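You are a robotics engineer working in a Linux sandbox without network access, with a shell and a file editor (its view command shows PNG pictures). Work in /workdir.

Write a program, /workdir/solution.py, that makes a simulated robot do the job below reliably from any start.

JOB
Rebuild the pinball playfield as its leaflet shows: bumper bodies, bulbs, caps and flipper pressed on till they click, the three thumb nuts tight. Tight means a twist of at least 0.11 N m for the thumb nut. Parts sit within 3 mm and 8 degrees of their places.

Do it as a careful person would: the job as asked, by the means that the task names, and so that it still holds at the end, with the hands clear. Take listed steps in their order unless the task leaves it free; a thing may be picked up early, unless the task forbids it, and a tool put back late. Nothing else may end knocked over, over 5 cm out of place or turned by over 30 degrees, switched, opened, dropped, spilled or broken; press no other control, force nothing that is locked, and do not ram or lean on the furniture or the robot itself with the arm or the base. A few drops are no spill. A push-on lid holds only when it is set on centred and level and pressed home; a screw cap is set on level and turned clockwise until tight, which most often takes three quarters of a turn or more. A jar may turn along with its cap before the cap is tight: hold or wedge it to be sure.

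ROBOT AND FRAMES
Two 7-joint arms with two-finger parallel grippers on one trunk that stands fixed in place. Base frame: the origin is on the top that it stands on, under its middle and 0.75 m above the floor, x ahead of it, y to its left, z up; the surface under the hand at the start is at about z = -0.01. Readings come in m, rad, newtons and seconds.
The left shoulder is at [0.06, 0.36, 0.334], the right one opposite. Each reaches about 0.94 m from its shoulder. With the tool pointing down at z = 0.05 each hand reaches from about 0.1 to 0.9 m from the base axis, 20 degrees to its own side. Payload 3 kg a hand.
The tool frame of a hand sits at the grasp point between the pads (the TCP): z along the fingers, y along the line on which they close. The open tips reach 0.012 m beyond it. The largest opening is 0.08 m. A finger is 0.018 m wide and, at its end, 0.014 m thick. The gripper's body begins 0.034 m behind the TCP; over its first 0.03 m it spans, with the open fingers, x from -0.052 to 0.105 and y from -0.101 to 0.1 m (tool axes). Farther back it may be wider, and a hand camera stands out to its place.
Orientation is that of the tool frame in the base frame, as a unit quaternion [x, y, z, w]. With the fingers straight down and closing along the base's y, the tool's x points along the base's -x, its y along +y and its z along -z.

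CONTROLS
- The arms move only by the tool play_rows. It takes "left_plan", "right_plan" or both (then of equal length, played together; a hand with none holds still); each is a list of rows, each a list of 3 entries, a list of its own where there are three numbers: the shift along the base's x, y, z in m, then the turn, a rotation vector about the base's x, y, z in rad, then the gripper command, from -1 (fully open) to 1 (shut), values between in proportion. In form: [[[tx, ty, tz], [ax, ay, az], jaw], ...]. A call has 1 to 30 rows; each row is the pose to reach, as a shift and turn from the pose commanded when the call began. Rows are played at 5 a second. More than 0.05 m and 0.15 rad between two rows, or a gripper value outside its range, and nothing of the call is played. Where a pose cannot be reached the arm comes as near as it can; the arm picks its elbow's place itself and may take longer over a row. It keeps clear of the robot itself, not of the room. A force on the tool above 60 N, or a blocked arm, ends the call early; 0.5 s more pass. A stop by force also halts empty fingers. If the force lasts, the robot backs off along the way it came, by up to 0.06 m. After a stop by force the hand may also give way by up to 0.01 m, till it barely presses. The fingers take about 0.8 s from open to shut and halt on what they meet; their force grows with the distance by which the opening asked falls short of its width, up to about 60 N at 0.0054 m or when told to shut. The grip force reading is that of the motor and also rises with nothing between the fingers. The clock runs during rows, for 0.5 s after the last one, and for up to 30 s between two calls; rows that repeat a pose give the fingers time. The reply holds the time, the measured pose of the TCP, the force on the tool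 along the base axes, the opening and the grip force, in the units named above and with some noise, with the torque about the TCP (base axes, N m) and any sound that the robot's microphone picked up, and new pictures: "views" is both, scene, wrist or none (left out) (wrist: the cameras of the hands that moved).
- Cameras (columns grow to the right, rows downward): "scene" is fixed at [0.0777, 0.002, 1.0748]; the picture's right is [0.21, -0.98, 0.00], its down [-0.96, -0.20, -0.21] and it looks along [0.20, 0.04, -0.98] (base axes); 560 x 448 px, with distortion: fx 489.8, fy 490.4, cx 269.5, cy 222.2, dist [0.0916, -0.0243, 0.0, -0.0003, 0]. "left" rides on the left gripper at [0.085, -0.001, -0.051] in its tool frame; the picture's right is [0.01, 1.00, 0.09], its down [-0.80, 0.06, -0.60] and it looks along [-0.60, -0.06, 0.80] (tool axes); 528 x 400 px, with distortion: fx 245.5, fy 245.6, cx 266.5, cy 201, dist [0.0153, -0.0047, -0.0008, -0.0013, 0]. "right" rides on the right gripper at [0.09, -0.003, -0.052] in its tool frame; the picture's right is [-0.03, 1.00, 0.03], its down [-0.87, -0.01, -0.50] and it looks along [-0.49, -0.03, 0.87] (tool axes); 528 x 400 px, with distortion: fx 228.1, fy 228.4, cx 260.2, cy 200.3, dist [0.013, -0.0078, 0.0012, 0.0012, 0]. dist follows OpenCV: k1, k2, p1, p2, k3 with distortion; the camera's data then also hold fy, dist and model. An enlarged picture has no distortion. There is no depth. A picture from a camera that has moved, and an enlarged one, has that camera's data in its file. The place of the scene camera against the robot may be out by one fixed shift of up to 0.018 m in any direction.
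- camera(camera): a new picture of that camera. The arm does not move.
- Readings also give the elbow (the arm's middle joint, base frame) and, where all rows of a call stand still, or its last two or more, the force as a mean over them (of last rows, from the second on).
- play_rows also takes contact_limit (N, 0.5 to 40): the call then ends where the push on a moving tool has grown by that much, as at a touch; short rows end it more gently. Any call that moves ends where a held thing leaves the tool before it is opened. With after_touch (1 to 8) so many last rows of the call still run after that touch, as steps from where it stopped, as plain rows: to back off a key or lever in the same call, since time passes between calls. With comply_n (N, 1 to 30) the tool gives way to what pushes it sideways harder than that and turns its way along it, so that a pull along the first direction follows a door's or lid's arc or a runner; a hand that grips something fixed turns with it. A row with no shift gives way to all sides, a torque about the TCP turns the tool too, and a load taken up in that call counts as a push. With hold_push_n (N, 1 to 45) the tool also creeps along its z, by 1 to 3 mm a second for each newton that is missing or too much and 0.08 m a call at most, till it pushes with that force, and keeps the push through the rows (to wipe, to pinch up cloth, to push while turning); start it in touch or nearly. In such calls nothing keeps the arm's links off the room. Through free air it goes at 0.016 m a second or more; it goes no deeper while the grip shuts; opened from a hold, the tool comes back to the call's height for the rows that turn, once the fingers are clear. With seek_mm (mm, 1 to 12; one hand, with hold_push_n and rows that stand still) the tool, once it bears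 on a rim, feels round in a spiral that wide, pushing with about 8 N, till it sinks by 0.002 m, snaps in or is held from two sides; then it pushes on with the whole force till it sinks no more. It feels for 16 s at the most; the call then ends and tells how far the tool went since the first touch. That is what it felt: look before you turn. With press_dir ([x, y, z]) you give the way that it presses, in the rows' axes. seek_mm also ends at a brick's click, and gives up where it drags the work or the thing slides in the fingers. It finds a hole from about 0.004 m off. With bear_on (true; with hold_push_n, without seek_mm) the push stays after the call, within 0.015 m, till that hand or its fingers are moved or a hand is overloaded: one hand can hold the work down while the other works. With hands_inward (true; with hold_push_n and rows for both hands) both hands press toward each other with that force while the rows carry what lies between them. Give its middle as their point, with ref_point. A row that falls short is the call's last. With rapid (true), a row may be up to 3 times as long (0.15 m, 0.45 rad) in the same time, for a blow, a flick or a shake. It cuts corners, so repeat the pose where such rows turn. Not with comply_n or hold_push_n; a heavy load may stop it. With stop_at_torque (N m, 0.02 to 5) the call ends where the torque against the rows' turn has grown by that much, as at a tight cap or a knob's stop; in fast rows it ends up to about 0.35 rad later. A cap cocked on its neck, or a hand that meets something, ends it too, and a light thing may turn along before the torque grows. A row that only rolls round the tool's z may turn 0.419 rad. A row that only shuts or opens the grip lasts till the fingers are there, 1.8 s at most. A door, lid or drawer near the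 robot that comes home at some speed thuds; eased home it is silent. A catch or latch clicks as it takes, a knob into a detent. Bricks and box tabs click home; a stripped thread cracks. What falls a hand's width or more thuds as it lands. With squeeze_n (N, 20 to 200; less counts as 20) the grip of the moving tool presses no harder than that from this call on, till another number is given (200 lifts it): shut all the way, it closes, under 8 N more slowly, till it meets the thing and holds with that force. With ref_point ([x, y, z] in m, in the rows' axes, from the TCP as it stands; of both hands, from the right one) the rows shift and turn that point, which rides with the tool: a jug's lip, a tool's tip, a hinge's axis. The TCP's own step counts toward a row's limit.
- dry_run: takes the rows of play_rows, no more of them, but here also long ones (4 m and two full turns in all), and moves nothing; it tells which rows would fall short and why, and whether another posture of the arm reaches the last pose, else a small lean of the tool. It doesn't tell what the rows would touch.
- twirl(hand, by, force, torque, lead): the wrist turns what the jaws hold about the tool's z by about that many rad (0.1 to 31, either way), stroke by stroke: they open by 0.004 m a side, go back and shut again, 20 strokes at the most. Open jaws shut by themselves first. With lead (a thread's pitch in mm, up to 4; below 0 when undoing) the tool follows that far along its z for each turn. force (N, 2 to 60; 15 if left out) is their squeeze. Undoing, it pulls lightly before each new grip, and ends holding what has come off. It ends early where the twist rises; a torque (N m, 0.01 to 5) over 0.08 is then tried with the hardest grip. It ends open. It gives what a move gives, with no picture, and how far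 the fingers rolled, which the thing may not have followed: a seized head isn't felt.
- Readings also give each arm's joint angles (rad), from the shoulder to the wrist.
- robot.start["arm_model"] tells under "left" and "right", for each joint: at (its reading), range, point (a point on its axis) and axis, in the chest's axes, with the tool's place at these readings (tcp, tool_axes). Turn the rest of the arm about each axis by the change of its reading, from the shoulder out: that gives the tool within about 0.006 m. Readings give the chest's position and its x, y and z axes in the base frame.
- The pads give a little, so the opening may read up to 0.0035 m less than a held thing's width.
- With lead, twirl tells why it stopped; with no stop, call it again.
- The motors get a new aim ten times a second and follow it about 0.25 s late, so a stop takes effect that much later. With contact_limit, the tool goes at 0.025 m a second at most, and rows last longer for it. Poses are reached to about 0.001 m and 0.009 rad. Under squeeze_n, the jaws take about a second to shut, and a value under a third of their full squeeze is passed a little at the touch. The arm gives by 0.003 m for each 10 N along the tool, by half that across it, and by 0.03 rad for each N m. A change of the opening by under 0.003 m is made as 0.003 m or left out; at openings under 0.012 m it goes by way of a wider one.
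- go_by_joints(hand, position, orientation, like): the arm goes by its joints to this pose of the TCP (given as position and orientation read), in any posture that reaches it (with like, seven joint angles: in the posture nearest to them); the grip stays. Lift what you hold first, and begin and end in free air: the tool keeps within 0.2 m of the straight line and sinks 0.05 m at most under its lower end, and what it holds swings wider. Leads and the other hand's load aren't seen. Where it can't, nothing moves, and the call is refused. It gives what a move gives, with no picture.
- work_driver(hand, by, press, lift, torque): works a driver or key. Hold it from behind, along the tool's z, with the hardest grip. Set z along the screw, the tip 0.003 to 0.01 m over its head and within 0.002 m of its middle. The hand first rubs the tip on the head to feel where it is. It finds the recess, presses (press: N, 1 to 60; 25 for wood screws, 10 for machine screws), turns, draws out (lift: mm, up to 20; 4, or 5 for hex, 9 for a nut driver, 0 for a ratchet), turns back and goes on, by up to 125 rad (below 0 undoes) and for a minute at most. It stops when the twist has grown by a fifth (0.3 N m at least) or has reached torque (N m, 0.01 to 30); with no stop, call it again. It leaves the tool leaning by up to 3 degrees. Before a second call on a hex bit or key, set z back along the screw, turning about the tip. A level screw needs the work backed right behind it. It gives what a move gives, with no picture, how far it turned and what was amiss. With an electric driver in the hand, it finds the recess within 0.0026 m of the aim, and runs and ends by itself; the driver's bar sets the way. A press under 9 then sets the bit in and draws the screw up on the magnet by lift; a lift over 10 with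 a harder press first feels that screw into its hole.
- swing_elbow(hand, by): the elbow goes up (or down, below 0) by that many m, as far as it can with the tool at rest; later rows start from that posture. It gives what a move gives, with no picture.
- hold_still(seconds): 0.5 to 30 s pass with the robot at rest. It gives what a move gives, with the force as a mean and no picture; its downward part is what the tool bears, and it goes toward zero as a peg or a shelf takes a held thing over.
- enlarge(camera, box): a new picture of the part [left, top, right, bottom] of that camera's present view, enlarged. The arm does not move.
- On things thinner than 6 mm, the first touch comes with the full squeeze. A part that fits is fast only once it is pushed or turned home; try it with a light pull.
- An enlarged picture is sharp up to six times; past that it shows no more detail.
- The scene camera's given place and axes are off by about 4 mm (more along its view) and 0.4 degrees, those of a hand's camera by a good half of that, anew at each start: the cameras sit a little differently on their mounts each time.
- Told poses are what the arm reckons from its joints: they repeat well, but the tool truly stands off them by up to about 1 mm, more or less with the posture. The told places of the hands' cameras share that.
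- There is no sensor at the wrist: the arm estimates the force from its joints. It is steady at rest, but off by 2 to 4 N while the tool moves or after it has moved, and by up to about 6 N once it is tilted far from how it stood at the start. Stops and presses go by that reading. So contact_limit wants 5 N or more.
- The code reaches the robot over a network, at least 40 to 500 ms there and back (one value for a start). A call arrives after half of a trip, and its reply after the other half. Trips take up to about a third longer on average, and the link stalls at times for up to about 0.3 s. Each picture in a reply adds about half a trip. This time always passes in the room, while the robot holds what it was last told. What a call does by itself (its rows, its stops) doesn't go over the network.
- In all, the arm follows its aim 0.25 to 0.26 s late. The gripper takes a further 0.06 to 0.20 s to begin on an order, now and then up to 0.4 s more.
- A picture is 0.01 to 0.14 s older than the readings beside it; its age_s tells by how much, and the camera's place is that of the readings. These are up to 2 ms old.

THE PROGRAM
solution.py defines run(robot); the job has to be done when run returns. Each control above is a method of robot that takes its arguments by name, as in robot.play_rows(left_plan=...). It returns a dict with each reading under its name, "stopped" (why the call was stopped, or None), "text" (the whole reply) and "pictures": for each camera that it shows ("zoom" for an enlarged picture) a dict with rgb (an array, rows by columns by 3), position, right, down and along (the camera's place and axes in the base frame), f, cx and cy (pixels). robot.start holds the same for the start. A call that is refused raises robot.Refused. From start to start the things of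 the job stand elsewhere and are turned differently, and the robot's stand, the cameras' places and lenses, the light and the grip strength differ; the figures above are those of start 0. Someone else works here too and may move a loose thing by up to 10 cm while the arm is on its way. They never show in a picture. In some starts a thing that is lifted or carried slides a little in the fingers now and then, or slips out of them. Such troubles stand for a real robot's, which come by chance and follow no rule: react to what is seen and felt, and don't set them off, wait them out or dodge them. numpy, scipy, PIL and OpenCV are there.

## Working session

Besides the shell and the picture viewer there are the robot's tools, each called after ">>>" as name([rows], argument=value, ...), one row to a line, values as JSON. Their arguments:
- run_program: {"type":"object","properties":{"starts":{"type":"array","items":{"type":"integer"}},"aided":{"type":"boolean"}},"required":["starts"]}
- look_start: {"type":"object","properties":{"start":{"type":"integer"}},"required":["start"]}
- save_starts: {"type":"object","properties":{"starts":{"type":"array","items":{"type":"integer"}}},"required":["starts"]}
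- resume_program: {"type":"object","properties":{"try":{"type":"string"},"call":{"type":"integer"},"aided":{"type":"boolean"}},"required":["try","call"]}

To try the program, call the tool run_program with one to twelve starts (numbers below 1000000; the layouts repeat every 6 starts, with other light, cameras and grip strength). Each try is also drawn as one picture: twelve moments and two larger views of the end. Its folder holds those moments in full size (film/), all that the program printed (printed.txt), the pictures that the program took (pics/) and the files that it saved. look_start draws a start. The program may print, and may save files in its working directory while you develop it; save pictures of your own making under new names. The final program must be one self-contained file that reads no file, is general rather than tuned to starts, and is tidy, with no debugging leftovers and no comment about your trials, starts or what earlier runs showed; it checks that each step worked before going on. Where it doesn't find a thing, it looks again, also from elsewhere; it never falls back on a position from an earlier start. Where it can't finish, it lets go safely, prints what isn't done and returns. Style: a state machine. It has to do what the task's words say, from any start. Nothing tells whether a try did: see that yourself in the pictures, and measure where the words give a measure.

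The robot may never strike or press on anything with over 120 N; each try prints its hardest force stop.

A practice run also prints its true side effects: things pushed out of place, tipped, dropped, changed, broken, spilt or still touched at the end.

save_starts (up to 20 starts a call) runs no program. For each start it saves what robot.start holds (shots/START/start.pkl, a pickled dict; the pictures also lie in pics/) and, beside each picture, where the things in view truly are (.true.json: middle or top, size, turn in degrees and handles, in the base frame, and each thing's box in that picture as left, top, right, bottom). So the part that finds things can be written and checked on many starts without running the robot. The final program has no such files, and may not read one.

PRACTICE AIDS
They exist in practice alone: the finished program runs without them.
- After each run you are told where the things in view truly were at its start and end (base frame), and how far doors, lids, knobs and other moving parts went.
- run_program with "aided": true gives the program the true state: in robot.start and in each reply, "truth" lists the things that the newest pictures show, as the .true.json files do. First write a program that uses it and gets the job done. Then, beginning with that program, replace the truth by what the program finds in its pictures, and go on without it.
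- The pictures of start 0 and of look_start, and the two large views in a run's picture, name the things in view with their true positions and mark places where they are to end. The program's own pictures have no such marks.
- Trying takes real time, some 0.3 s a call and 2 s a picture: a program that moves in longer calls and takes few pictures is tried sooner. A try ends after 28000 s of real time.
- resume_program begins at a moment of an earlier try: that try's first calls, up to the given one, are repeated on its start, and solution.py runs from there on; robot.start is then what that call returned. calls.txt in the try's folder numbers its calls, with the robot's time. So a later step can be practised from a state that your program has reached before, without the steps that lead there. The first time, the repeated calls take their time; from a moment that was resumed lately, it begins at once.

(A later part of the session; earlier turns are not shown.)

```bash
cd /workdir && cat src/e_scene.py src/f_plan.py
```

```text
# ---------------------------------------------------------------------------
# What is known of the table
# ---------------------------------------------------------------------------

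@dataclass(eq=False)
class Thing:
    name: str
    shape: Shape
    pose: np.ndarray
    colour: str = ""
    loose: bool = False

    @property
    def centre(self):
        return apply(self.pose, self.shape.centre)


class Terrain:
    """Height maps of the things, each grown sideways by a margin: the hand has to stay above them."""

    MARGINS = {1: 8.0, 3: 3.0, 6: 1.0, 12: 0.0}     # margin: what it costs to have no more than that
    CORNER, CELLS = np.array([-100, -750]), (1500, 1100)

    def __init__(self, table, things, arms):
        heights = np.full(self.CELLS, table, np.float32)
        faces = np.vstack([apply(thing.pose, thing.shape.triangles) for thing in things])
        faces = faces[np.cross(faces[:, 1] - faces[:, 0], faces[:, 2] - faces[:, 0])[:, 2] > 0.01]
        tops, corners = faces[..., 2].max(1), np.round(faces[..., :2] - self.CORNER).astype(np.int32)
        for i in np.argsort(tops):
            cv2.fillConvexPoly(heights, corners[i], float(tops[i]))
        for centre, radius in [((0, 0), 55)] + [(arm.shoulder[:2], 75) for arm in arms]:
            cv2.circle(heights, tuple(int(c) for c in centre - self.CORNER), radius, 400.0, -1)
        self.maps, last = {}, 0
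        for margin in self.MARGINS:
            disc = cv2.getStructuringElement(cv2.MORPH_ELLIPSE, (2 * (margin - last) + 1,) * 2)
            heights = self.maps[margin] = cv2.dilate(heights, disc)
            last = margin

    def depth(self, points, margin):
        """How far the deepest of the points lies under the terrain."""
        cols, rows = np.round(points[:, :2] - self.CORNER).astype(int).T
        ground = self.maps[margin][rows.clip(0, self.CELLS[0] - 1), cols.clip(0, self.CELLS[1] - 1)]
        return (ground - points[:, 2]).max()

    def hand_depth(self, arm, tool, opening, margin):
        finger = arm.finger_points + (0, opening / 2, 0)
        return max(self.depth(apply(tool, np.r_[finger, finger * (1, -1, 1)]), margin),
                   self.depth(apply(tool, arm.body_points), margin) + 1 + margin / 2)

    def tightness(self, arm, tool, opening):
        """A cost that grows as the hand has less room and is infinite where it has none."""
        for margin in sorted(self.MARGINS, reverse=True):
            if self.hand_depth(arm, tool, opening, margin) <= 0:
                return self.MARGINS[margin]
        return np.inf


class Scene:
    def __init__(self, board, scale, arms):
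        self.scale, self.arms = scale, arms
        self.board = Thing("playfield", Shape(*playfield(), scale), board)
        self.table = board[2, 3] - BOARD_HEIGHT * scale
        self.cruise = board[2, 3] + 71 * scale + 20         # over the finished bumpers
        self.shapes = {name: Shape(kind.solids, kind.marks, scale) for name, kind in KINDS.items()}
        self.things = [self.board]
        self._terrains = {}

    def on_board(self, at, board=None):
        """The pose of a nominal place in the playfield's frame."""
        return (self.board.pose if board is None else board) @ pose(*(self.scale * np.array(at, float)))

    def slots(self, name):
        """The poses in which the tray holds this sort of part."""
        return [self.on_board(slot, self.named("tray")[0].pose) for slot in TRAY_SLOTS.get(name, ())]

    def named(self, name):
        return [thing for thing in self.things if thing.name == name]

    def spares(self, step):
        return [thing for thing in self.named(step.name) if thing.loose and thing.colour == step.colour]

    def missing(self):
        """The (name, colour) of each sort of part of which too few are known."""
        wanted = [(step.name, step.colour) for step in LEAFLET_STEPS]
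        known = [(thing.name, thing.colour) for thing in self.things]
        return [sort for sort in dict.fromkeys(wanted) if known.count(sort) < wanted.count(sort)]

    def blockers(self, but=None):
        return [(thing.shape, thing.pose) for thing in self.things if thing is not but]

    def terrain(self, *without):
        things = [thing for thing in self.things if thing not in without]
        key = b"".join(thing.pose.tobytes() for thing in things)
        if key not in self._terrains:
            self._terrains = dict(list(self._terrains.items())[-3:])
            self._terrains[key] = Terrain(self.table, things, self.arms)
        return self._terrains[key]

    def above(self, tool, load=None):
        """The tool pose raised till the hand and its load (points in its frame) can travel."""
        lowest = apply(tool, [(0, 0, TIP)] if load is None else np.r_[load, [(0, 0, TIP)]])[:, 2].min()
        return pose(z=max(0.0, self.cruise - lowest)) @ tool

    def route(self, arm, goal, part=None, load=None):
        """Straight up, then round the shoulder and over whatever is tall, to a goal in free air."""
        start, terrain = self.above(arm.tool, load), self.terrain(part)
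        change = abs(arm.to_polar(goal) - arm.to_polar(start))
        knots = [start] + arm.arc(start, goal, int(max(len(line(start, goal)), change[3] / 7, change[1] / 4.5)) + 1)
        lifts = np.array([max(0.0, terrain.hand_depth(arm, knot, 80, 12) + 5) for knot in knots])
        apart = abs(np.subtract.outer(np.arange(len(knots)), np.arange(len(knots))))
        lifts = (lifts.clip(0, 200) - 25 * (apart - 1).clip(0)).max(1)
        knots = [arm.tool] + [pose(z=lift) @ knot for lift, knot in zip(lifts, knots)] + [goal]
        return [frame for a, b in zip(knots, knots[1:]) for frame in line(a, b, 48.0)]


# ---------------------------------------------------------------------------
# Choosing a part, a hand and a grip
# ---------------------------------------------------------------------------

MOUNT, SET_DOWN, DRAG = "mount", "set down", "drag"

# Stances of the hand on a part: its pitch (above 0 the camera is raised) and its shift toward the camera
UPRIGHT = ((0, 0),)
LEANING = UPRIGHT + ((15, 0), (-15, 0), (30, 0), (-33, 0), (45, 0), (54, 0))
OFF_CENTRE = LEANING + ((15, -5), (-15, 5), (30, -7), (-33, 7), (54, -5))


@dataclass
class Plan:
    cost: float
    arm: Arm
    part: Thing
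    hold: np.ndarray            # the tool's pose in the part's frame
    width: float
    opening: float
    pick: np.ndarray            # the tool's pose as it takes the part
    goal: np.ndarray = None     # the pose that the part is brought to
    action: str = MOUNT

    @property
    def load(self):
        return apply(inv(self.hold), self.part.shape.corners)


def by_cost(plans):
    return sorted((plan for plan in plans if plan.cost < np.inf), key=lambda plan: plan.cost)


class Planner:
    def __init__(self, scene, step, active, failures):
        self.scene, self.step, self.kind = scene, step, KINDS[step.name]
        self.active, self.failures = active, failures
        self._costs = {}

    def pose_cost(self, arm, tool, opening, part):
        """What it costs the arm to be at this pose, and its roll there."""
        key = arm.name, id(part), round(opening), (tool.round(2) + 0.0).tobytes()
        if key not in self._costs:
            cost = arm.strain(tool)
            if cost < np.inf:
                cost += self.scene.terrain(part).tightness(arm, tool, opening)
            self._costs[key] = cost, arm.to_polar(tool)[3]
        return self._costs[key]

    def holds(self, stances):
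        """Each way to hold the part: the tool's pose in its frame, the width, and a cost."""
        for rank, grip in enumerate(self.kind.grips):
            x, y, z = self.scene.scale * np.array(grip.at)
            for across, half, (pitch, shift) in itertools.product(grip.across, (-90, 90), stances):
                corner = max(z - 2, min(z, 1.2)) if pitch else z
                pad = 8 * np.cos(np.radians(pitch)) + 9 * abs(np.sin(np.radians(pitch)))
                hold = pose(x, y, corner + pad, across + half) @ DOWN @ pose(shift, pitch=pitch) @ pose(z=8 - TIP)
                off_axis = abs(wrap(across, 180)) / 90 if self.kind.period == 180 else 0
                yield hold, self.scene.scale * grip.width, abs(pitch) / 5 + abs(shift) + 2 * rank + off_axis

    def doubt(self, arm, part, tool):
        """A cost for being like a plan that has failed."""
        return sum(2 + 6 * (norm(turn_between(tool, plan.pick)) < 0.5)
                   for plan in self.failures if plan.arm is arm and plan.part is part)

    def picks(self, part, frame, stances):
        for arm, (hold, width, cost) in itertools.product(self.scene.arms, list(self.holds(stances))):
            tool = frame @ hold
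            room, opening = min((self.pose_cost(arm, tool, opening, part)[0] + extra, opening)
                                for opening, extra in ((min(width + 13, 80), 0), (width + 6, 1.5)))
            if room < np.inf:
                eye = apply(pose(z=25) @ tool, arm.mount[:3, 3])
                unseen = hidden(apply(frame, part.shape.corners[::5]), eye, self.scene.blockers(part)[:3]).mean()
                swing = abs(arm.to_polar(tool)[3] - arm.to_polar(arm.tool)[3]) / 300 + 0.5 * (arm is not self.active)
                cost += room + 3 * unseen + swing + self.doubt(arm, part, tool)
                yield Plan(cost, arm, part, hold, width, opening, tool)

    def best_goal(self, plan, goals, action):
        """The plan with the best of these (pose, cost) pairs as its goal."""
        first = plan.arm.to_polar(plan.pick)[3]
        best = replace(plan, cost=np.inf)
        for goal, extra in goals:
            cost, roll = self.pose_cost(plan.arm, goal @ plan.hold, plan.width + 6, plan.part)
            cost += plan.cost + extra + abs(roll - first) / 200
            if cost < best.cost:
                best = replace(plan, cost=cost, goal=goal, action=action)
        return best

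    @cached_property
    def seats(self):
        return [(self.scene.on_board(self.step.seat) @ pose(yaw=yaw), 0) for yaw in range(0, 360, self.kind.period)]

    def mountings(self, part, frame, stances):
        stances = UPRIGHT if part.name == "nut" else stances       # a nut is turned about the tool's axis
        return by_cost(self.best_goal(pick, self.seats, MOUNT) for pick in self.picks(part, frame, stances))

    def rests(self, part):
        """The poses in which the part can be set down, each with a cost of mounting it from there."""
        scene, period = self.scene, self.kind.period
        frames = scene.slots(part.name) or [scene.on_board((*spot, 0)) @ pose(yaw=yaw) @ pose(*-part.shape.centre[:2])
                                            for spot in SPARE_ROOM for yaw in range(0, period, 45)]
        rests = []
        for frame in frames:
            if scene.terrain(part).depth(apply(frame, part.shape.points * (1, 1, 0)), 3) < 1:
                for plan in self.mountings(part, frame, UPRIGHT)[:1]:
                    rests += [(frame @ pose(yaw=turn), 5 + plan.cost / 2) for turn in range(0, 360, period)]
        return rests

    def set_downs(self, part):
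        rests = self.rests(part)
        return [self.best_goal(pick, rests, SET_DOWN) for pick in by_cost(self.picks(part, part.pose, OFF_CENTRE))[:40]]

    def drags(self, part):
        """Plans that slide a part that no grip reaches into the open, under the finger tips."""
        scene = self.scene
        fixed = scene.terrain(*(thing for thing in scene.things if thing.loose))
        outline = apply(part.pose, part.shape.points)
        top = apply(part.pose, (*part.shape.points[:, :2].mean(0), part.shape.top))
        for way in range(0, 360, 45):
            heading, cost = apply(pose(yaw=yaw_of(scene.board.pose) + way), (1, 0, 0)), 10
            for distance in range(15, 151, 15):
                if fixed.depth(outline + distance * heading, 1) > 5:
                    break
                cost += 0.3 + 2 * (scene.terrain(part).depth(outline + distance * heading, 1) > 5)
                goal = pose(*(distance * heading)) @ part.pose
                short = pose(*(goal[:3, 3] - 10 * heading)[:2], scene.table, yaw_of(goal))
                later = min((plan.cost for plan in self.picks(part, short, UPRIGHT)), default=np.inf)
                for arm, yaw in itertools.product(scene.arms, range(0, 360, 30)) if later < np.inf else ():
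                    tool = pose(*top[:2], top[2] + TIP, yaw_of(scene.board.pose) + yaw) @ DOWN
                    room = max(self.pose_cost(arm, pose(*(gone * heading)) @ tool, 0, part)[0]
                               for gone in range(0, distance + 1, 15))
                    yield Plan(cost + later + room + self.doubt(arm, part, tool),
                               arm, part, inv(part.pose) @ tool, 0, 0, tool, goal, DRAG)

    def plans(self):
        """The plans worth a dry run, best first."""
        parts = self.scene.spares(self.step)
        plain = by_cost(plan for part in parts for plan in self.mountings(part, part.pose, UPRIGHT))
        yield from self.varied([plan for plan in plain if plan.cost < 4], 10)
        yield from self.varied(by_cost(plan for part in parts for plan in
                                       self.mountings(part, part.pose, LEANING) + self.set_downs(part)), 50)
        if self.step.name not in TRAY_SLOTS:
            yield from self.varied(by_cost(plan for part in parts for plan in self.drags(part)), 20)

    @staticmethod
    def varied(plans, most):
        """Leave out the plans that differ little from a better one."""
        kept = []
        for plan in plans:
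            if len(kept) < most and not any(plan.arm is other.arm and plan.part is other.part
                                            and norm(turn_between(plan.pick, other.pick)) < 0.17 for other in kept):
                kept.append(plan)
                yield plan

    def pressing_pose(self, arm, part, opening):
        """The easiest upright pose of the tool with the finger tips on top of a part."""
        def cost(tool):
            room, roll = self.pose_cost(arm, tool, opening, part)
            return room + abs(roll - arm.to_polar(arm.tool)[3]) / 200

        top = apply(part.pose, (0, 0, part.shape.top + TIP))
        return min((pose(*top, yaw_of(arm.tool @ DOWN) + turn) @ DOWN for turn in range(0, 360, 15)), key=cost)

    def in_reach(self, plan):
        arm, above = plan.arm, self.scene.above
        start, place, lifted = above(arm.tool), plan.goal @ plan.hold, above(plan.pick, plan.load)
        return arm.can_follow([start] + arm.arc(start, above(plan.pick), 6) + [plan.pick, lifted]
                              + arm.arc(lifted, above(place, plan.load), 6) + [place])
```

```bash
cd /workdir && sed -n 1,300p src/g_job.py
```

```text
# ---------------------------------------------------------------------------
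# The state machine: each state is a method that returns the next state
# ---------------------------------------------------------------------------

ON_TABLE = (5, 5, 0.7, 0.5, 0.5, 8)         # spreads for fit_shape
IN_SLOT = (3, 3, 0.4, 0.5, 0.5, 0.3)
NEAR_ZONES = ((-240, 170), (-250, -20), (-150, -190), (80, -190), (270, -110), (260, 70))
FAR_ZONES = ((0, 0), (0, 140), (-400, 150), (-400, -60), (-300, -220), (0, -260), (230, -260), (430, -120),
             (430, 100))
SURE = 0.7
TRIES = 8


class Job:
    def __init__(self, robot):
        self.arms = self.left, self.right = Arm(robot, "left"), Arm(robot, "right")
        self.arm = None             # the arm at work; the other one is parked
        self.scene = None
        self.steps = list(LEAFLET_STEPS)
        self.tries = 0
        self.plan = None
        self.failures = []          # the plans that have failed at this step
        self.in_hand = None         # the held part's pose in the tool frame
        self.goal = None            # where the held part is to go, as seen from close by

    @property
    def step(self):
        return self.steps[0]

    @property
    def kind(self):
        return KINDS[self.step.name]

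    def run(self):
        state = self.find_playfield
        while state:
            try:
                state = state()
            except Trouble as trouble:
                print(f"{state.__name__}: {trouble}")
                self.tries += 1
                if state == self.finish:
                    state = self.report
                else:
                    state = self.recover if self.tries < TRIES + 3 else self.finish

    # Moving about

    def travel(self, goal):
        arm = self.arm
        if self.scene is None:
            path = [frame for a, b in itertools.pairwise([arm.tool] + arm.arc(arm.tool, goal, 8)) for frame in line(a, b)]
        elif self.in_hand is None:
            path = self.scene.route(arm, goal)
        else:
            path = self.scene.route(arm, goal, self.plan.part, apply(self.in_hand, self.plan.part.shape.corners))
        arm.play(path)
        self.check_grip()
        if norm(arm.tool[:3, 3] - goal[:3, 3]) > 15 or norm(turn_between(arm.tool, goal)) > 0.1:
            raise Trouble(f"the {arm.name} hand did not arrive ({arm.stopped})")

    def park(self):
        arm = self.arm
        self.travel(arm.from_polar((420, 25 * arm.side, 360, 20 * arm.side, 0, 0, 0)))
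        if abs(arm.joints[2]) > 0.6:
            natural = (-np.radians(25 * arm.side), -0.3, 0, 2.4, 0, 1.0, np.radians(-25 * arm.side))
            arm.call("go_by_joints", hand=arm.name, position=(arm.tool[:3, 3] / 1000).tolist(), like=list(natural),
                     orientation=Rotation.from_matrix(arm.tool[:3, :3]).as_quat().tolist())

    def use(self, arm):
        if self.arm not in (None, arm):
            self.park()
        self.arm = arm

    def view_from_above(self, point, distance, again=0):
        """Bring a camera over a point; with again, from another side. Tells whether it could."""
        options = []
        for arm, roll, tilt in itertools.product(self.arms, range(-135, 136, 45), (12, -15)):
            tool = arm.aimed(point, distance, roll, tilt)
            if tool[2, 3] > self.scene.cruise + TIP:
                swing = abs(arm.side * roll - arm.to_polar(arm.tool)[3])
                cost = arm.strain(tool) + 3 * self.scene.terrain().tightness(arm, pose(z=-15) @ tool, 80)
                options.append((cost + abs(swing - 90 * again) / 100 + 2 * (arm is not self.arm) + (tilt < 0), arm, tool))
        for cost, arm, tool in sorted(options, key=lambda option: option[0])[:6]:
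            if cost < np.inf:
                self.use(arm)
                if arm.can_follow(arm.arc(self.scene.above(arm.tool), tool, 6)):
                    arm.set_opening(80)
                    self.travel(tool)
                    return True
        return False

    # Finding things

    def best_fit(self, shape, view, guesses, reach, spread, but=None, least=0.7):
        blockers = self.arm.fingers() + (self.scene.blockers(but) if self.scene else [])
        fits = [fit_shape(shape, [view], frame, spread, max(1.5, shape.radius / 20), blockers, least=least)
                for frame in search_shape(shape, view, guesses, reach, blockers)]
        return max(fits, key=lambda fit: fit.support, default=Fit(guesses[0]))

    def find_playfield(self):
        for self.arm in self.arms:
            self.arm.move(pose(min(0, 470 - self.arm.tool[0, 3]), 0, max(0, 380 - self.arm.tool[2, 3])) @ self.arm.tool)
        self.arm = self.left
        shape = Shape(*playfield())
        for arm, x, y in ((self.right, 400, 20), (self.right, 400, -160), (self.left, 400, 180), (self.left, 500, 0)):
            self.use(arm)
            self.travel(arm.aimed((x, y, 30), 400, 75, 5))
            view = arm.look((x, y, 30), 230)
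            guesses = [pose(x, y, z, yaw) for z in (5, 30, 55) for yaw in range(0, 360, 5)]
            fit = self.best_fit(shape, view, guesses, 140, (10, 10, 30, 0.5, 0.5, 5))
            if fit.support > 0.6:
                self.scene = Scene(fit.pose, 1.0, self.arms)
                return self.measure_playfield
        raise Trouble("the playfield is not in sight")

    def measure_playfield(self):
        """One picture can't tell size from distance: a second one from elsewhere does."""
        arm, board = self.arm, self.scene.board
        eye = apply(arm.tool, arm.mount[:3, 3])
        self.travel(arm.aimed(board.pose[:3, 3], 340, 75, -20))
        view = arm.look(board.pose[:3, 3], 150)
        options = []
        for scale in np.arange(0.85, 1.16, 0.03):
            guess = pose(*((scale - 1) * (board.pose[:3, 3] - eye))) @ board.pose
            fit = fit_shape(Shape(*playfield(), scale), [view], guess, (3, 3, 3, 0.5, 0.5, 0.5), 6, arm.fingers())
            options.append((fit.support - norm(fit.pose[:3, 3] - guess[:3, 3]) / 20, scale, fit))
        _, scale, fit = max(options, key=lambda option: option[0])
        if fit.support < 0.6:
            raise Trouble("the playfield was not seen a second time")
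        self.scene = Scene(pose(*fit.pose[:3, 3], yaw_of(fit.pose)), scale, self.arms)
        return self.calibrate

    def calibrate(self):
        """Solve for both cameras' mounts and the playfield's pose and size, from views all round it."""
        scene, board = self.scene, self.scene.board
        corners = scene.scale * rect(200, 160, 0)
        seen = []
        for arm in (self.arm, *(other for other in self.arms if other is not self.arm)):
            self.use(arm)
            for distance, roll, tilt in ((260, 130, -25), (200, 70, 0), (350, 10, 15), (250, -40, -25), (220, -110, 5)):
                tool = arm.aimed(board.pose[:3, 3], distance, roll, tilt)
                if arm.strain(tool) + scene.terrain().tightness(arm, pose(z=-15) @ tool, 80) > 8:
                    continue
                self.travel(tool)
                view = arm.look(board.pose[:3, 3], 125)
                fit = fit_shape(board.shape, [view], board.pose, (9, 9, 9, 2, 2, 2), 9, arm.fingers())
                fit = fit_shape(board.shape, [view], fit.pose, (9, 9, 9, 2, 2, 2), 2, arm.fingers())
                if fit.support > 0.6:
                    seen.append((arm, camera_pose(view.picture), apply(inv(view.camera) @ fit.pose, corners)))

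        def unpack(x):
            mounts = {arm: twist(six * (1, 1, 1, 1e-3, 1e-3, 1e-3)) for arm, six in zip(self.arms, (x[5:11], x[11:]))}
            return pose(*x[:3]) @ board.pose @ pose(yaw=x[3]), 1 + x[4] / 100, mounts

        def misfit(x):
            frame, size, mounts = unpack(x)
            gaps = [apply(camera @ mounts[arm], size * local) - apply(frame, size * corners) for arm, camera, local in seen]
            return np.r_[np.ravel(gaps), x[5:] / 10]

        if any(sum(arm is other for other, _, _ in seen) < 3 for arm in self.arms):
            raise Trouble("too few views of the playfield to calibrate the cameras")
        solution = least_squares(misfit, np.zeros(17), loss="soft_l1", f_scale=0.5)
        frame, size, mounts = unpack(solution.x)
        for arm in self.arms:
            arm.correction = mounts[arm]
        self.scene = Scene(frame, scene.scale * size, self.arms)
        return self.find_leaflet

    def find_leaflet(self):
        scene, arm = self.scene, self.arm
        behind = scene.on_board((-50, 190, -BOARD_HEIGHT))
        guesses = [behind @ pose(yaw=yaw) for yaw in (0, -6, 6)]
        shapes = [Shape(LEAFLET, (), size) for size in np.arange(0.91, 1.16, 0.03)]
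        for roll in (90, 60, 120):
            self.travel(arm.aimed(behind[:3, 3], 450, roll, -20))
            view = arm.look(behind[:3, 3], 1000)
            fits = {shape: self.best_fit(shape, view, guesses, 140, (30, 30, 1, 0.3, 0.3, 2)) for shape in shapes}
            shape, fit = max(fits.items(), key=lambda item: item[1].support)
            if fit.support > 0.55:
                scene.things.append(Thing("leaflet", shape, fit.pose))
                return self.find_tray
        raise Trouble("the leaflet, which the hands have to keep clear of, was not found")

    def find_tray(self):
        scene = self.scene
        shape = Shape(TRAY, (), scene.scale)
        for again, zone in itertools.product((0, 1), NEAR_ZONES[::-1]):
            spot = scene.on_board((*zone, -BOARD_HEIGHT))
            if self.view_from_above(spot[:3, 3], 340, again):
                guesses = [spot @ pose(yaw=yaw) for yaw in range(0, 360, 5)]
                view = self.arm.look(spot[:3, 3], 170)
                fit = self.best_fit(shape, view, guesses, 90, (10, 10, 0.3, 0.1, 0.1, 5))
                if fit.support > 0.4:
                    scene.things.append(Thing("tray", shape, pose(*fit.pose[:2, 3], scene.table, yaw_of(fit.pose))))
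                    self.look_in_tray()
                    return self.survey
        raise Trouble("the tray was not found")

    def look_in_tray(self):
        scene = self.scene
        for name, colour in scene.missing():
            for frame in scene.slots(name):
                if all(norm(thing.pose[:3, 3] - frame[:3, 3]) > 10 for thing in scene.named(name)):
                    self.identify({(name, colour): [frame]}, 5, IN_SLOT, least=0.4)

    def lying_poses(self, name, point):
        """The poses in which a part may lie with its middle over a point of its support."""
        shape, period = self.scene.shapes[name], KINDS[name].period
        rests = [pose()]
        if name == "shield":
            rests += [pose(z=10 * self.scene.scale), pose(z=9, roll=10), pose(z=5, pitch=10), pose(z=5, pitch=-10)]
        yaws = (0,) if period == ROUND else range(0, period, 6)
        start = yaw_of(self.scene.board.pose)
        return [pose(*point, start + yaw) @ rest @ pose(*-shape.centre[:2]) for rest in rests for yaw in yaws]

    def identify(self, guesses, reach, spread=None, least=0.7):
        """Look closely at a place, and note the sort of part, out of those guessed, that lies there."""
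        scene = self.scene
        shapes = {sort: scene.shapes[sort[0]] for sort in guesses}
        sort = max(shapes, key=lambda s: shapes[s].radius)
        view = self.arm.look(apply(guesses[sort][0], shapes[sort].centre), 1.2 * shapes[sort].radius + reach + 4)
        fits = {}
        for sort, shape in shapes.items():
            loose = (5, 5, 6, 8, 8, 8) if sort[0] == "shield" else ON_TABLE
            fits[sort] = self.best_fit(shape, view, guesses[sort], reach, spread or loose, least=least)
        (name, colour), fit = max(fits.items(), key=lambda item: item[1].support)
        part = Thing(name, scene.shapes[name], fit.pose, colour, loose=True)
        if (fit.support > (0.55 if spread else SURE) and colour_share(view, part.shape, part.pose, colour) > 0.15
                and all(norm(part.centre - other.centre) > 8 for other in scene.named(name))):
            scene.things.append(part)

    def look_over(self, point):
        """Search the table round a point for the parts that are missing."""
        scene, arm = self.scene, self.arm
        view = arm.look(point, 160)
        for colour in dict.fromkeys(colour for _, colour in scene.missing()):
            shape = next(scene.shapes[name] for name, other in scene.missing() if other == colour)
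            known = arm.fingers() + scene.blockers()
            for pixel in likely_pixels(view, colour, min(shape.radius, 25) * view.pixels_per_mm(point), known)[:8]:
                sorts = [sort for sort in scene.missing() if sort[1] == colour]
                spot = view.on_level(pixel, scene.table + max(0.7 * shape.top, 12))
                if sorts and norm(spot - point) < 230 and not hidden(spot[None], view.eye, scene.blockers())[0]:
                    ground = (*spot[:2], scene.table)
                    self.identify({sort: self.lying_poses(sort[0], ground) for sort in sorts}, 8 + 0.4 * shape.radius)

    def see_again(self, part, prior):
        """Measure a known part once more; tells whether it is still there."""
        spread = (3, 3, 3, 4, 4, 5) if part.name == "shield" else (3, 3, 0.4, 0.5, 0.5, self.yaw_spread(part, 5))
        view = self.arm.look(part.centre, 1.2 * part.shape.radius + 8)
        fit = self.best_fit(part.shape, view, [prior], 5, spread, part, least=0.4)
        if fit.support > 0.45:
            part.pose = fit.pose
        return fit.support > 0.45

    @staticmethod
    def yaw_spread(part, spread):
        """From above, nothing shows how a round part is turned."""
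        return 0.01 if KINDS[part.name].period == ROUND or part.name == "ring" else spread

    def search(self, zones, wanted, again=0):
        spots = [self.scene.on_board((*zone, -BOARD_HEIGHT))[:3, 3] for zone in zones]
        while spots and wanted():
            spots.sort(key=lambda spot: -norm(spot[:2] - self.arm.tool[:2, 3]))
            spot = spots.pop()
            if self.view_from_above(spot, 330, again):
                self.look_over(spot)

    def survey(self):
        self.search(NEAR_ZONES, self.scene.missing)
        return self.choose

    def find_part(self):
        def wanted():
            return not self.scene.spares(self.step)

        for again in (0, 1):
            if wanted() and self.step.name in TRAY_SLOTS:
                if self.view_from_above(self.scene.named("tray")[0].centre, 300, again):
                    self.look_in_tray()
            self.search(NEAR_ZONES, wanted, again)
            self.search(FAR_ZONES, wanted, again)
        if wanted():
            print(f"no {self.step.colour} {self.step.name} was found")
            return self.finish
        return self.choose

    # Taking a part

    def planner(self):
        return Planner(self.scene, self.step, self.arm, self.failures)

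    def choose(self):
        self.plan = None
        if not self.steps or self.tries >= TRIES:
            return self.finish
        if not self.scene.spares(self.step):
            return self.find_part
        planner = self.planner()
        for plan in planner.plans():
```

```bash
cd /workdir && sed -n 300,580p src/g_job.py; cat src/z_debug.py
```

```text
        for plan in planner.plans():
            self.use(plan.arm)
            if planner.in_reach(plan):
                self.plan = plan
                return self.approach
        self.park()
        raise Trouble(f"no hand can take the {self.step.name}")

    def approach(self):
        """Come down over the part, looking at it twice on the way: it may have been moved."""
        arm, plan, part = self.arm, self.plan, self.plan.part
        expected = part.pose
        arm.set_opening(plan.opening)
        self.travel(self.scene.above(plan.pick))
        for clearance in (10, 3):
            if not self.see_again(part, expected) or norm(part.pose[:3, 3] - expected[:3, 3]) > 4:
                raise Trouble(f"the {part.name} is not where it was")
            tool = part.pose @ plan.hold
            over = apply(part.pose, part.shape.corners)[:, 2].max() - (tool[2, 3] - TIP) + clearance
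            if not arm.move(pose(z=over) @ tool, 12.0):
                raise Trouble(f"the hand was stopped over the {part.name} ({arm.stopped})")
        return self.drag if plan.action == DRAG else self.grip

    def drag(self):
        arm, plan = self.arm, self.plan
        arm.move(pose(z=-4) @ plan.pick, 3.0, contact_limit=6)
        arm.push(10)
        arm.move(pose(*(plan.goal - plan.part.pose)[:2, 3]) @ arm.tool, 3.0, hold_push_n=10)
        arm.ease_off()
        arm.rise(30, 10.0)
        plan.part.pose = plan.goal
        self.tries += 1
        return self.look_again

    def grip(self):
        arm, plan, part = self.arm, self.plan, self.plan.part
        tool = part.pose @ plan.hold
        if not arm.move(tool, 5.0, contact_limit=9) and arm.tool[2, 3] > tool[2, 3] + 2:
            raise Trouble(f"the fingers were stopped beside the {part.name}")
        arm.ease_off()
        arm.set_opening(0)
        arm.stay(2, squeeze_n=200)
        self.in_hand = inv(arm.tool) @ part.pose
        self.in_hand[1, 3] = inv(plan.hold)[1, 3]
        plan.hold = inv(self.in_hand)
        if not (-7 < arm.width - plan.width < 2 and arm.rise(18, 5.0, contact_limit=40)):
            self.let_go()
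            raise Trouble(f"the fingers did not get the {part.name} free")
        arm.rise(max(0.0, -part.shape.corners[:, 2].min() - 10), 10.0)
        return self.carry

    def check_grip(self):
        if self.in_hand is not None and self.arm.width < min(self.plan.width - 7, 0.6 * self.plan.width):
            self.plan.part.pose = self.arm.tool @ self.in_hand
            self.in_hand = None
            raise Trouble(f"the {self.step.name} has slipped out of the fingers")

    def carry(self):
        plan = self.plan
        self.check_grip()
        self.travel(self.scene.above(plan.goal @ plan.hold, plan.load))
        if not self.see_held_part():
            return self.set_down if plan.action == SET_DOWN else self.change_grip
        slide = self.in_hand @ plan.hold
        if norm(slide[:3, 3]) > 2 or norm(turn_between(pose(), slide)) > 0.07:
            plan.hold, plan.pick = inv(self.in_hand), self.arm.tool
            if plan.action == MOUNT:
                better = self.planner().best_goal(plan, self.planner().seats, MOUNT)
                if better.cost == np.inf or (plan.part.name == "nut" and norm(plan.hold[:2, 2]) > 0.07):
                    return self.change_grip
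                self.plan = better
                return self.carry
        return self.align if plan.action == MOUNT else self.set_down

    def see_held_part(self):
        """Measure how the part sits between the fingers; tells whether that worked."""
        arm, shape = self.arm, self.plan.part.shape
        to_hand, prior = inv(arm.tool @ DOWN), DOWN @ inv(self.plan.hold)
        view = arm.look(apply(arm.tool @ self.in_hand, shape.centre), 1.15 * shape.radius + 8)
        view = View(view.picture, to_hand @ view.camera)
        blockers = [(other, to_hand @ frame) for other, frame in arm.fingers() + self.scene.blockers(self.plan.part)]
        yaw = 0.01 if self.kind.period == ROUND else 3
        fits = [fit_shape(shape, [view], prior, (self.plan.width / 30, 0.5, 0.5, 1, 2, yaw), 1.5, blockers)]
        slid = [twist((0, 0, -drop, 0, pitch, 0)) @ prior for drop in (0, 3, 6, 10) for pitch in np.arange(-1, 1.1, 0.1)]
        fits += [fit_shape(shape, [view], start, (2, 1, 3, 2, 5, yaw), 1.5, blockers, least=0.4)
                 for start in search_shape(shape, view, slid, 5, blockers)]
        fit = max(fits, key=lambda fit: fit.support + 0.06 * (fit is fits[0]) - norm((fit.pose - prior)[:3, 3]) / 50)
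        if fit.support > 0.45:
            self.in_hand = DOWN @ fit.pose
        return fit.support > 0.45

    def change_grip(self):
        planner = self.planner()
        plan = planner.best_goal(self.plan, planner.rests(self.plan.part), SET_DOWN)
        if plan.cost == np.inf:
            raise Trouble(f"there is no room to set the {self.step.name} down")
        self.plan = plan
        return self.carry

    def set_down(self):
        self.goal = self.plan.goal
        self.lower_to(12 - self.plan.part.shape.corners[:, 2].min(), 12.0)
        self.sink_in()
        self.let_go()
        self.tries += 1
        return self.choose

    def let_go(self):
        arm = self.arm
        arm.ease_off()
        self.plan.part.pose, self.in_hand = arm.tool @ self.in_hand, None
        arm.set_opening(max(self.plan.width + 5, arm.width + 6, 14))
        arm.stay(2)
        arm.rise(25, 12.0)

    # Mounting it

    def offset(self):
        """Where the held part is from its seat."""
        return (self.arm.tool @ self.in_hand - self.goal)[:3, 3]

    def see_seat(self):
        """Measure where the seat is from here: this cancels the errors of the arm and the camera."""
        scene, arm = self.scene, self.arm
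        view = arm.look(scene.on_board((*self.step.seat[:2], 0))[:3, 3], 95)
        blockers = arm.fingers() + scene.blockers(scene.board)
        fit = fit_shape(scene.board.shape, [view], scene.board.pose, (1, 1, 1, 0.15, 0.15, 0.3), 2, blockers)
        if fit.support < 0.45:
            raise Trouble("the playfield is not where it was")
        self.goal = fit.pose @ inv(scene.board.pose) @ self.plan.goal

    def lower_to(self, height, stride, **options):
        done = self.arm.move(pose(z=height) @ self.goal @ inv(self.in_hand), stride, **options)
        self.check_grip()
        return done

    def align(self):
        entry = self.kind.entry * self.scene.scale
        self.goal = self.plan.goal
        if not (self.lower_to(entry + 20, 12.0) and self.lower_to(entry + 8, 4.0, contact_limit=8)):
            raise Trouble("the hand was stopped over the seat")
        self.see_held_part()
        self.see_seat()
        for height in (4, 2):
            self.lower_to(entry + height, 2.0)
        return self.start_thread if self.step.name == "nut" else self.insert

    def sink_in(self):
        """Lower the part along its guide; where it catches, feel round for the way in."""
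        arm = self.arm
        self.lower_to(-2, 3.0, contact_limit=8)
        for _ in range(4):
            arm.push(12)
            self.check_grip()
            height = self.offset()[2]
            if height < (3.5 if self.kind.clicks else 2):
                return
            arm.push(12, seek_mm=2.5)
            if norm(self.offset()[:2]) > 3 or self.offset()[2] > height - 1.5:
                break
            arm.rise(-2 - self.offset()[2], 3.0, contact_limit=8)
        raise Trouble(f"the {self.step.name} stopped {self.offset()[2]:.0f} mm above its place")

    def insert(self):
        self.arm.clicked = False
        self.sink_in()
        self.let_go()
        return self.press if self.kind.clicks and not self.arm.clicked else self.verify

    def press(self):
        """Press the part home with the finger tips: in the grip it may slide before it clicks."""
        arm, opening = self.arm, self.kind.hollow * self.scene.scale
        self.plan.part.pose = self.goal
        tool = self.planner().pressing_pose(arm, self.plan.part, opening)
        self.travel(self.scene.above(tool))
        arm.set_opening(opening)
        arm.stay(1)
        arm.move(pose(z=10) @ tool, 10.0)
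        arm.move(pose(z=-3) @ tool, 3.0, contact_limit=6)
        arm.push(12)
        if arm.tool[2, 3] < tool[2, 3] + 5:
            for force in (28, 45):
                if not arm.clicked:
                    arm.push(force, lean=0.22)
            if not arm.clicked:
                arm.rise(-GIVE * 10, 0.7)
        arm.ease_off()
        arm.rise(20, 10.0)
        arm.set_opening(self.plan.width + 15)
        arm.stay(1)
        if not arm.clicked:
            raise Trouble(f"the {self.step.name} did not click")
        return self.verify

    def start_thread(self):
        self.lower_to(0, 1.5, contact_limit=6)
        self.arm.push(5)
        return self.tighten

    def tighten(self):
        arm = self.arm
        self.plan.part.pose, self.in_hand = arm.tool @ self.in_hand, None
        for _ in range(5):
            arm.call("twirl", hand=arm.name, by=24, force=20, torque=0.16, lead=1.0)
            if arm.stopped:
                break
        tight = "twist" in str(arm.stopped)
        arm.set_opening(max(arm.width, self.plan.width + 6))
        arm.rise(25, 12.0)
        if not tight:
            raise Trouble("the nut did not come tight")
        return self.verify

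    def verify(self):
        part = self.plan.part
        view = self.arm.look(apply(self.goal, part.shape.centre), 1.2 * part.shape.radius + 8)
        spread = (0.7, 0.7, 3, 2, 2, self.yaw_spread(part, 3))
        blockers = self.arm.fingers() + self.scene.blockers(part)
        rocks = part.name == "ring"         # on its two rods, till the body that follows it centres it
        leans = (0, -0.05, 0.05, -0.1, 0.1) if rocks else (0,)
        guesses = [self.goal @ twist((0, 0, 0, lean, 0, 0), (0, 0, -30)) for lean in leans]
        fit = max((fit_shape(part.shape, [view], guess, spread, reach, blockers) for guess in guesses for reach in (1.5, 3)),
                  key=lambda fit: fit.support)
        part.pose = fit.pose
        error = (fit.pose - self.goal)[:3, 3]
        if fit.support < 0.45 or norm(error[:2]) > (5 if rocks else 2.5) or abs(error[2]) > 2.5:
            raise Trouble(f"the {part.name} is not in its seat")
        part.pose, part.loose = self.plan.goal, False
        self.steps.pop(0)
        self.tries, self.failures = 0, []
        return self.choose

    # Trouble and the end

    def recover(self):
        if self.scene is None or not self.scene.named("tray"):
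            self.scene = None
            return self.find_playfield
        self.arm.ease_off()
        if self.plan:
            self.failures.append(self.plan)
        if self.in_hand is None:
            self.arm.move(self.scene.above(self.arm.tool), 12.0)
            return self.look_again if self.plan else self.choose
        self.arm.move(self.scene.above(self.arm.tool, self.plan.load), 6.0)
        return self.change_grip if sum(plan is self.plan for plan in self.failures) > 1 else self.carry

    def look_again(self):
        """Bring up to date what lies round the part."""
        scene, part = self.scene, self.plan.part
        spot = np.r_[part.centre[:2], scene.table]
        if self.view_from_above(spot, 330):
            for thing in [thing for thing in scene.things if thing.loose and norm((thing.centre - spot)[:2]) < 120]:
                if not self.see_again(thing, thing.pose):
                    scene.things.remove(thing)
            self.look_over(spot)
        else:
            scene.things.remove(part)
        return self.choose

    def finish(self):
        if self.in_hand is not None:
            self.arm.rise(self.scene.table - self.arm.tool[2, 3], 5.0, contact_limit=7)
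            self.let_go()
        self.park()
        return self.report

    def report(self):
        for step in self.steps:
            print(f"not done: {step}")


def run(robot):
    Job(robot).run()


# ======================= development wrapper (not in the final file) =======================
import pickle, time, traceback, base64, zlib
np.set_printoptions(precision=2, suppress=True, linewidth=200)
_LOG, _FITS, _STATE = [], [], dict(n=0, t=0.0, state="", step="")
_print = print; _PICS = {}; _EXTRA = {}
def _log(*a): _LOG.append(" ".join(str(x) for x in a))
def print(*a):
    if not (str(a[0]).startswith("not done") and _LOG[-1].startswith("!! not done")): _print(f"[{_STATE['n']}]", *[str(x)[:1500 if "Trace" in str(x) or "File" in str(x) else 130] for x in a])
    _log("!!", *a)
def _six(T): return np.r_[T[:3, 3], Rotation.from_matrix(T[:3, :3]).as_euler("ZYX", degrees=True)]
class _Robot:
    def __init__(s, r): s.r, s.start, s.Refused = r, r.start, r.Refused
    def __getattr__(s, name):
        def f(**k):
            _STATE["n"] += 1
            try: r = getattr(s.r, name)(**k)
            except s.Refused as e:
                _log(f" {_STATE['n']} {name} REFUSED {e}"); raise
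            r.pop("truth", None)
            if name == "enlarge":
                r["pictures"]["zoom"]["n"] = _STATE["n"]; _PICS[_STATE["n"]] = {a: b for a, b in r["pictures"]["zoom"].items() if a != "rgb"} | dict(hand=k["camera"], tool=getattr(_STATE["job"], k["camera"]).tool, width=getattr(_STATE["job"], k["camera"]).width) if k["camera"] != "scene" else {a: b for a, b in r["pictures"]["zoom"].items() if a != "rgb"}; _log(f" {_STATE['n']} enlarge")
            elif name == "dry_run":
                _log(f" {_STATE['n']} dry", r["text"][:200].replace("\n", " "))
            elif "left_position" in r:
                h = k.get("hand") or ("left" if "left_plan" in k else "right"); rows = k.get(h + "_plan")
                _STATE["t"] = r["t"]
                _log(f" {_STATE['n']} t{r['t']} {name[:5]} {h[0]}", (len(rows), (np.array(rows[-1][0]) * 1000).round(1).tolist()) if rows else "",
                     {a: b for a, b in k.items() if not a.endswith("_plan") and a not in ("hand", "position", "orientation", "like")} or "",
                     "P", (np.array(r[h + "_position"]) * 1000).round(1).tolist(), "F", r[h + "_force"], "w", round(r[h + "_grip_width"] * 1000, 1),
                     {a: str(b)[:230] for a, b in r.items() if b and not a.startswith(("left_", "right_", "chest", "stop", "left joints", "right joints")) and a not in ("text", "t", "pictures", "stopped")} or "",
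                     ("STOP " + r["stopped"].replace("the force on the tool changed by as much as was asked; the commanded pose now lies on the row's line, as far along as the tool got", "contact")[:260]) if r["stopped"] else "")
            return r
        return f
_fit_shape = fit_shape
_NAMES = {}
def fit_shape(shape, views, start, spread, reach=1.5, blockers=(), prior=None, least=0.0):
    f = _fit_shape(shape, views, start, spread, reach, blockers, prior, least)
    job = _STATE["job"]
    def nm(sh):
        if sh is FINGER: return "finger"
        for k, v in (job.scene.shapes.items() if job.scene else ()):
            if v is sh: return k
        return {1: "leaflet", 6: "tray"}.get(len(sh.solids), "playfield")
    rec = dict(name=nm(shape), state=_STATE["state"], step=_STATE["step"], views=[(v.picture["n"], v.camera) for v in views], start=start, prior=prior, pose=f.pose,
               support=f.support, spread=spread, reach=reach, blockers=[(nm(s), T) for s, T in blockers], radius=shape.radius, scale=job.scene.scale if job.scene else 1, tool=job.arm.tool)
    last = _FITS[-1] if _FITS else None
    if last and last["name"] == rec["name"] and [n for n, _ in last["views"]] == [n for n, _ in rec["views"]] and _LOG[-1].startswith("    fit"):
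        if rec["support"] <= last["support"]: return f
        _FITS.pop(); _LOG.pop()
    _FITS.append(rec)
    ref = start if prior is None else prior
    _log(f"    fit#{len(_FITS) - 1} {rec['name']} {f.support:.2f}", _six(f.pose), "d", np.r_[apply(f.pose, shape.centre) - apply(ref, shape.centre), np.degrees(turn_between(ref, f.pose))])
    return f
_SNAPS = {}
def _snap(job):
    sc = job.scene
    return dict(corr=[a.correction for a in job.arms], mount=[a.mount for a in job.arms], jaw=[a.jaw for a in job.arms], arm=job.arm.name, scale=sc.scale, board=sc.board.pose,
                leaflet=sc.named('leaflet')[0].shape.radius / 200, things=[(t.name, t.pose, t.colour, t.loose) for t in sc.things[1:]], left=len(job.steps), start=_STATE["start"])
def _wrap_state(name):
    g = getattr(Job, name)
    def w(self):
        _STATE["state"] = name; _STATE["step"] = str(self.step) if self.steps else ""
        if name == "choose": _SNAPS[_STATE["n"]] = _snap(self)
        _log(f"== {name} {_STATE['step']} (after call {_STATE['n']})"); t = time.process_time()
        try: out = g(self)
        finally:
            if name in ("align", "sink_in", "start_thread") and self.in_hand is not None: _log("   off", _six(inv(self.goal) @ self.arm.tool @ self.in_hand))
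            if name == "verify" and _FITS: _log("   seated", _six(inv(self.goal) @ _FITS[-1]["pose"]))
        if name == "calibrate": _log("   scale", self.scene.scale, _six(self.scene.board.pose), *[_six(a.correction) for a in self.arms])
        if name == "survey": _log("   missing", self.scene.missing())
        if name == "choose" and self.plan: _log("   plan", round(self.plan.cost, 1), self.plan.arm.name, self.plan.action.upper(), _six(self.plan.part.pose @ self.plan.hold @ DOWN), _six(self.plan.goal @ self.plan.hold @ DOWN), "cpu %.1f" % (time.process_time() - t))
        return out
    w.__name__ = name
    setattr(Job, name, w)
_shp = Job.see_held_part
def _see_held(self):
    b = self.in_hand; ok = _shp(self); c = self.plan.part.shape.centre
    _log("   held", ok, np.r_[apply(self.in_hand, c) - apply(b, c), np.degrees(turn_between(b, self.in_hand))]); return ok
Job.see_held_part = _see_held
for _n in _STATES + ['sink_in']: _wrap_state(_n)
def run(robot):
    r = _Robot(robot)
    try:
        if _RESUME:
            s = pickle.loads(zlib.decompress(base64.b64decode(_RESUME)))
            st = dict(s["start"])
            st["pictures"] = {h: dict(p, rgb=np.zeros((400, 528, 3), np.uint8)) for h, p in s["start"]["pictures"].items()}
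            r.start = st
        _STATE["start"] = {k: v for k, v in r.start.items() if k not in ("pictures", "truth", "text")}
        _STATE["start"]["pictures"] = {h: {k: v for k, v in p.items() if k != "rgb"} for h, p in r.start["pictures"].items()}
        job = _STATE["job"] = Job(r)
        if _RESUME:
            now = r.hold_still(seconds=0.5)
            for a, c, m, j in zip(job.arms, s["corr"], s["mount"], s["jaw"]): a.correction, a.mount, a.jaw = c, m, j; a._read(now)
            job.arm = getattr(job, s["arm"]); sc = job.scene = Scene(s["board"], s["scale"], job.arms)
            sh = dict(sc.shapes, leaflet=Shape(LEAFLET, (), s['leaflet']), tray=Shape(TRAY, (), sc.scale))
            sc.things += [Thing(n, sh[n], T, c, l) for n, T, c, l in s["things"]]
            job.steps = job.steps[len(job.steps) - s["left"]:]
            job.find_playfield = lambda: job.choose
        _HOOK(job)
        job.run()
    except BaseException:
        print(traceback.format_exc()[-1500:])
    finally:
        open("log.txt", "w").write("\n".join(_LOG)); pickle.dump(dict(fits=_FITS, snaps=_SNAPS, pics=_PICS, extra=_EXTRA), open("dbg.pkl", "wb"))
        _print("calls", _STATE["n"], "t", _STATE["t"], "cpu", round(time.process_time()))
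```

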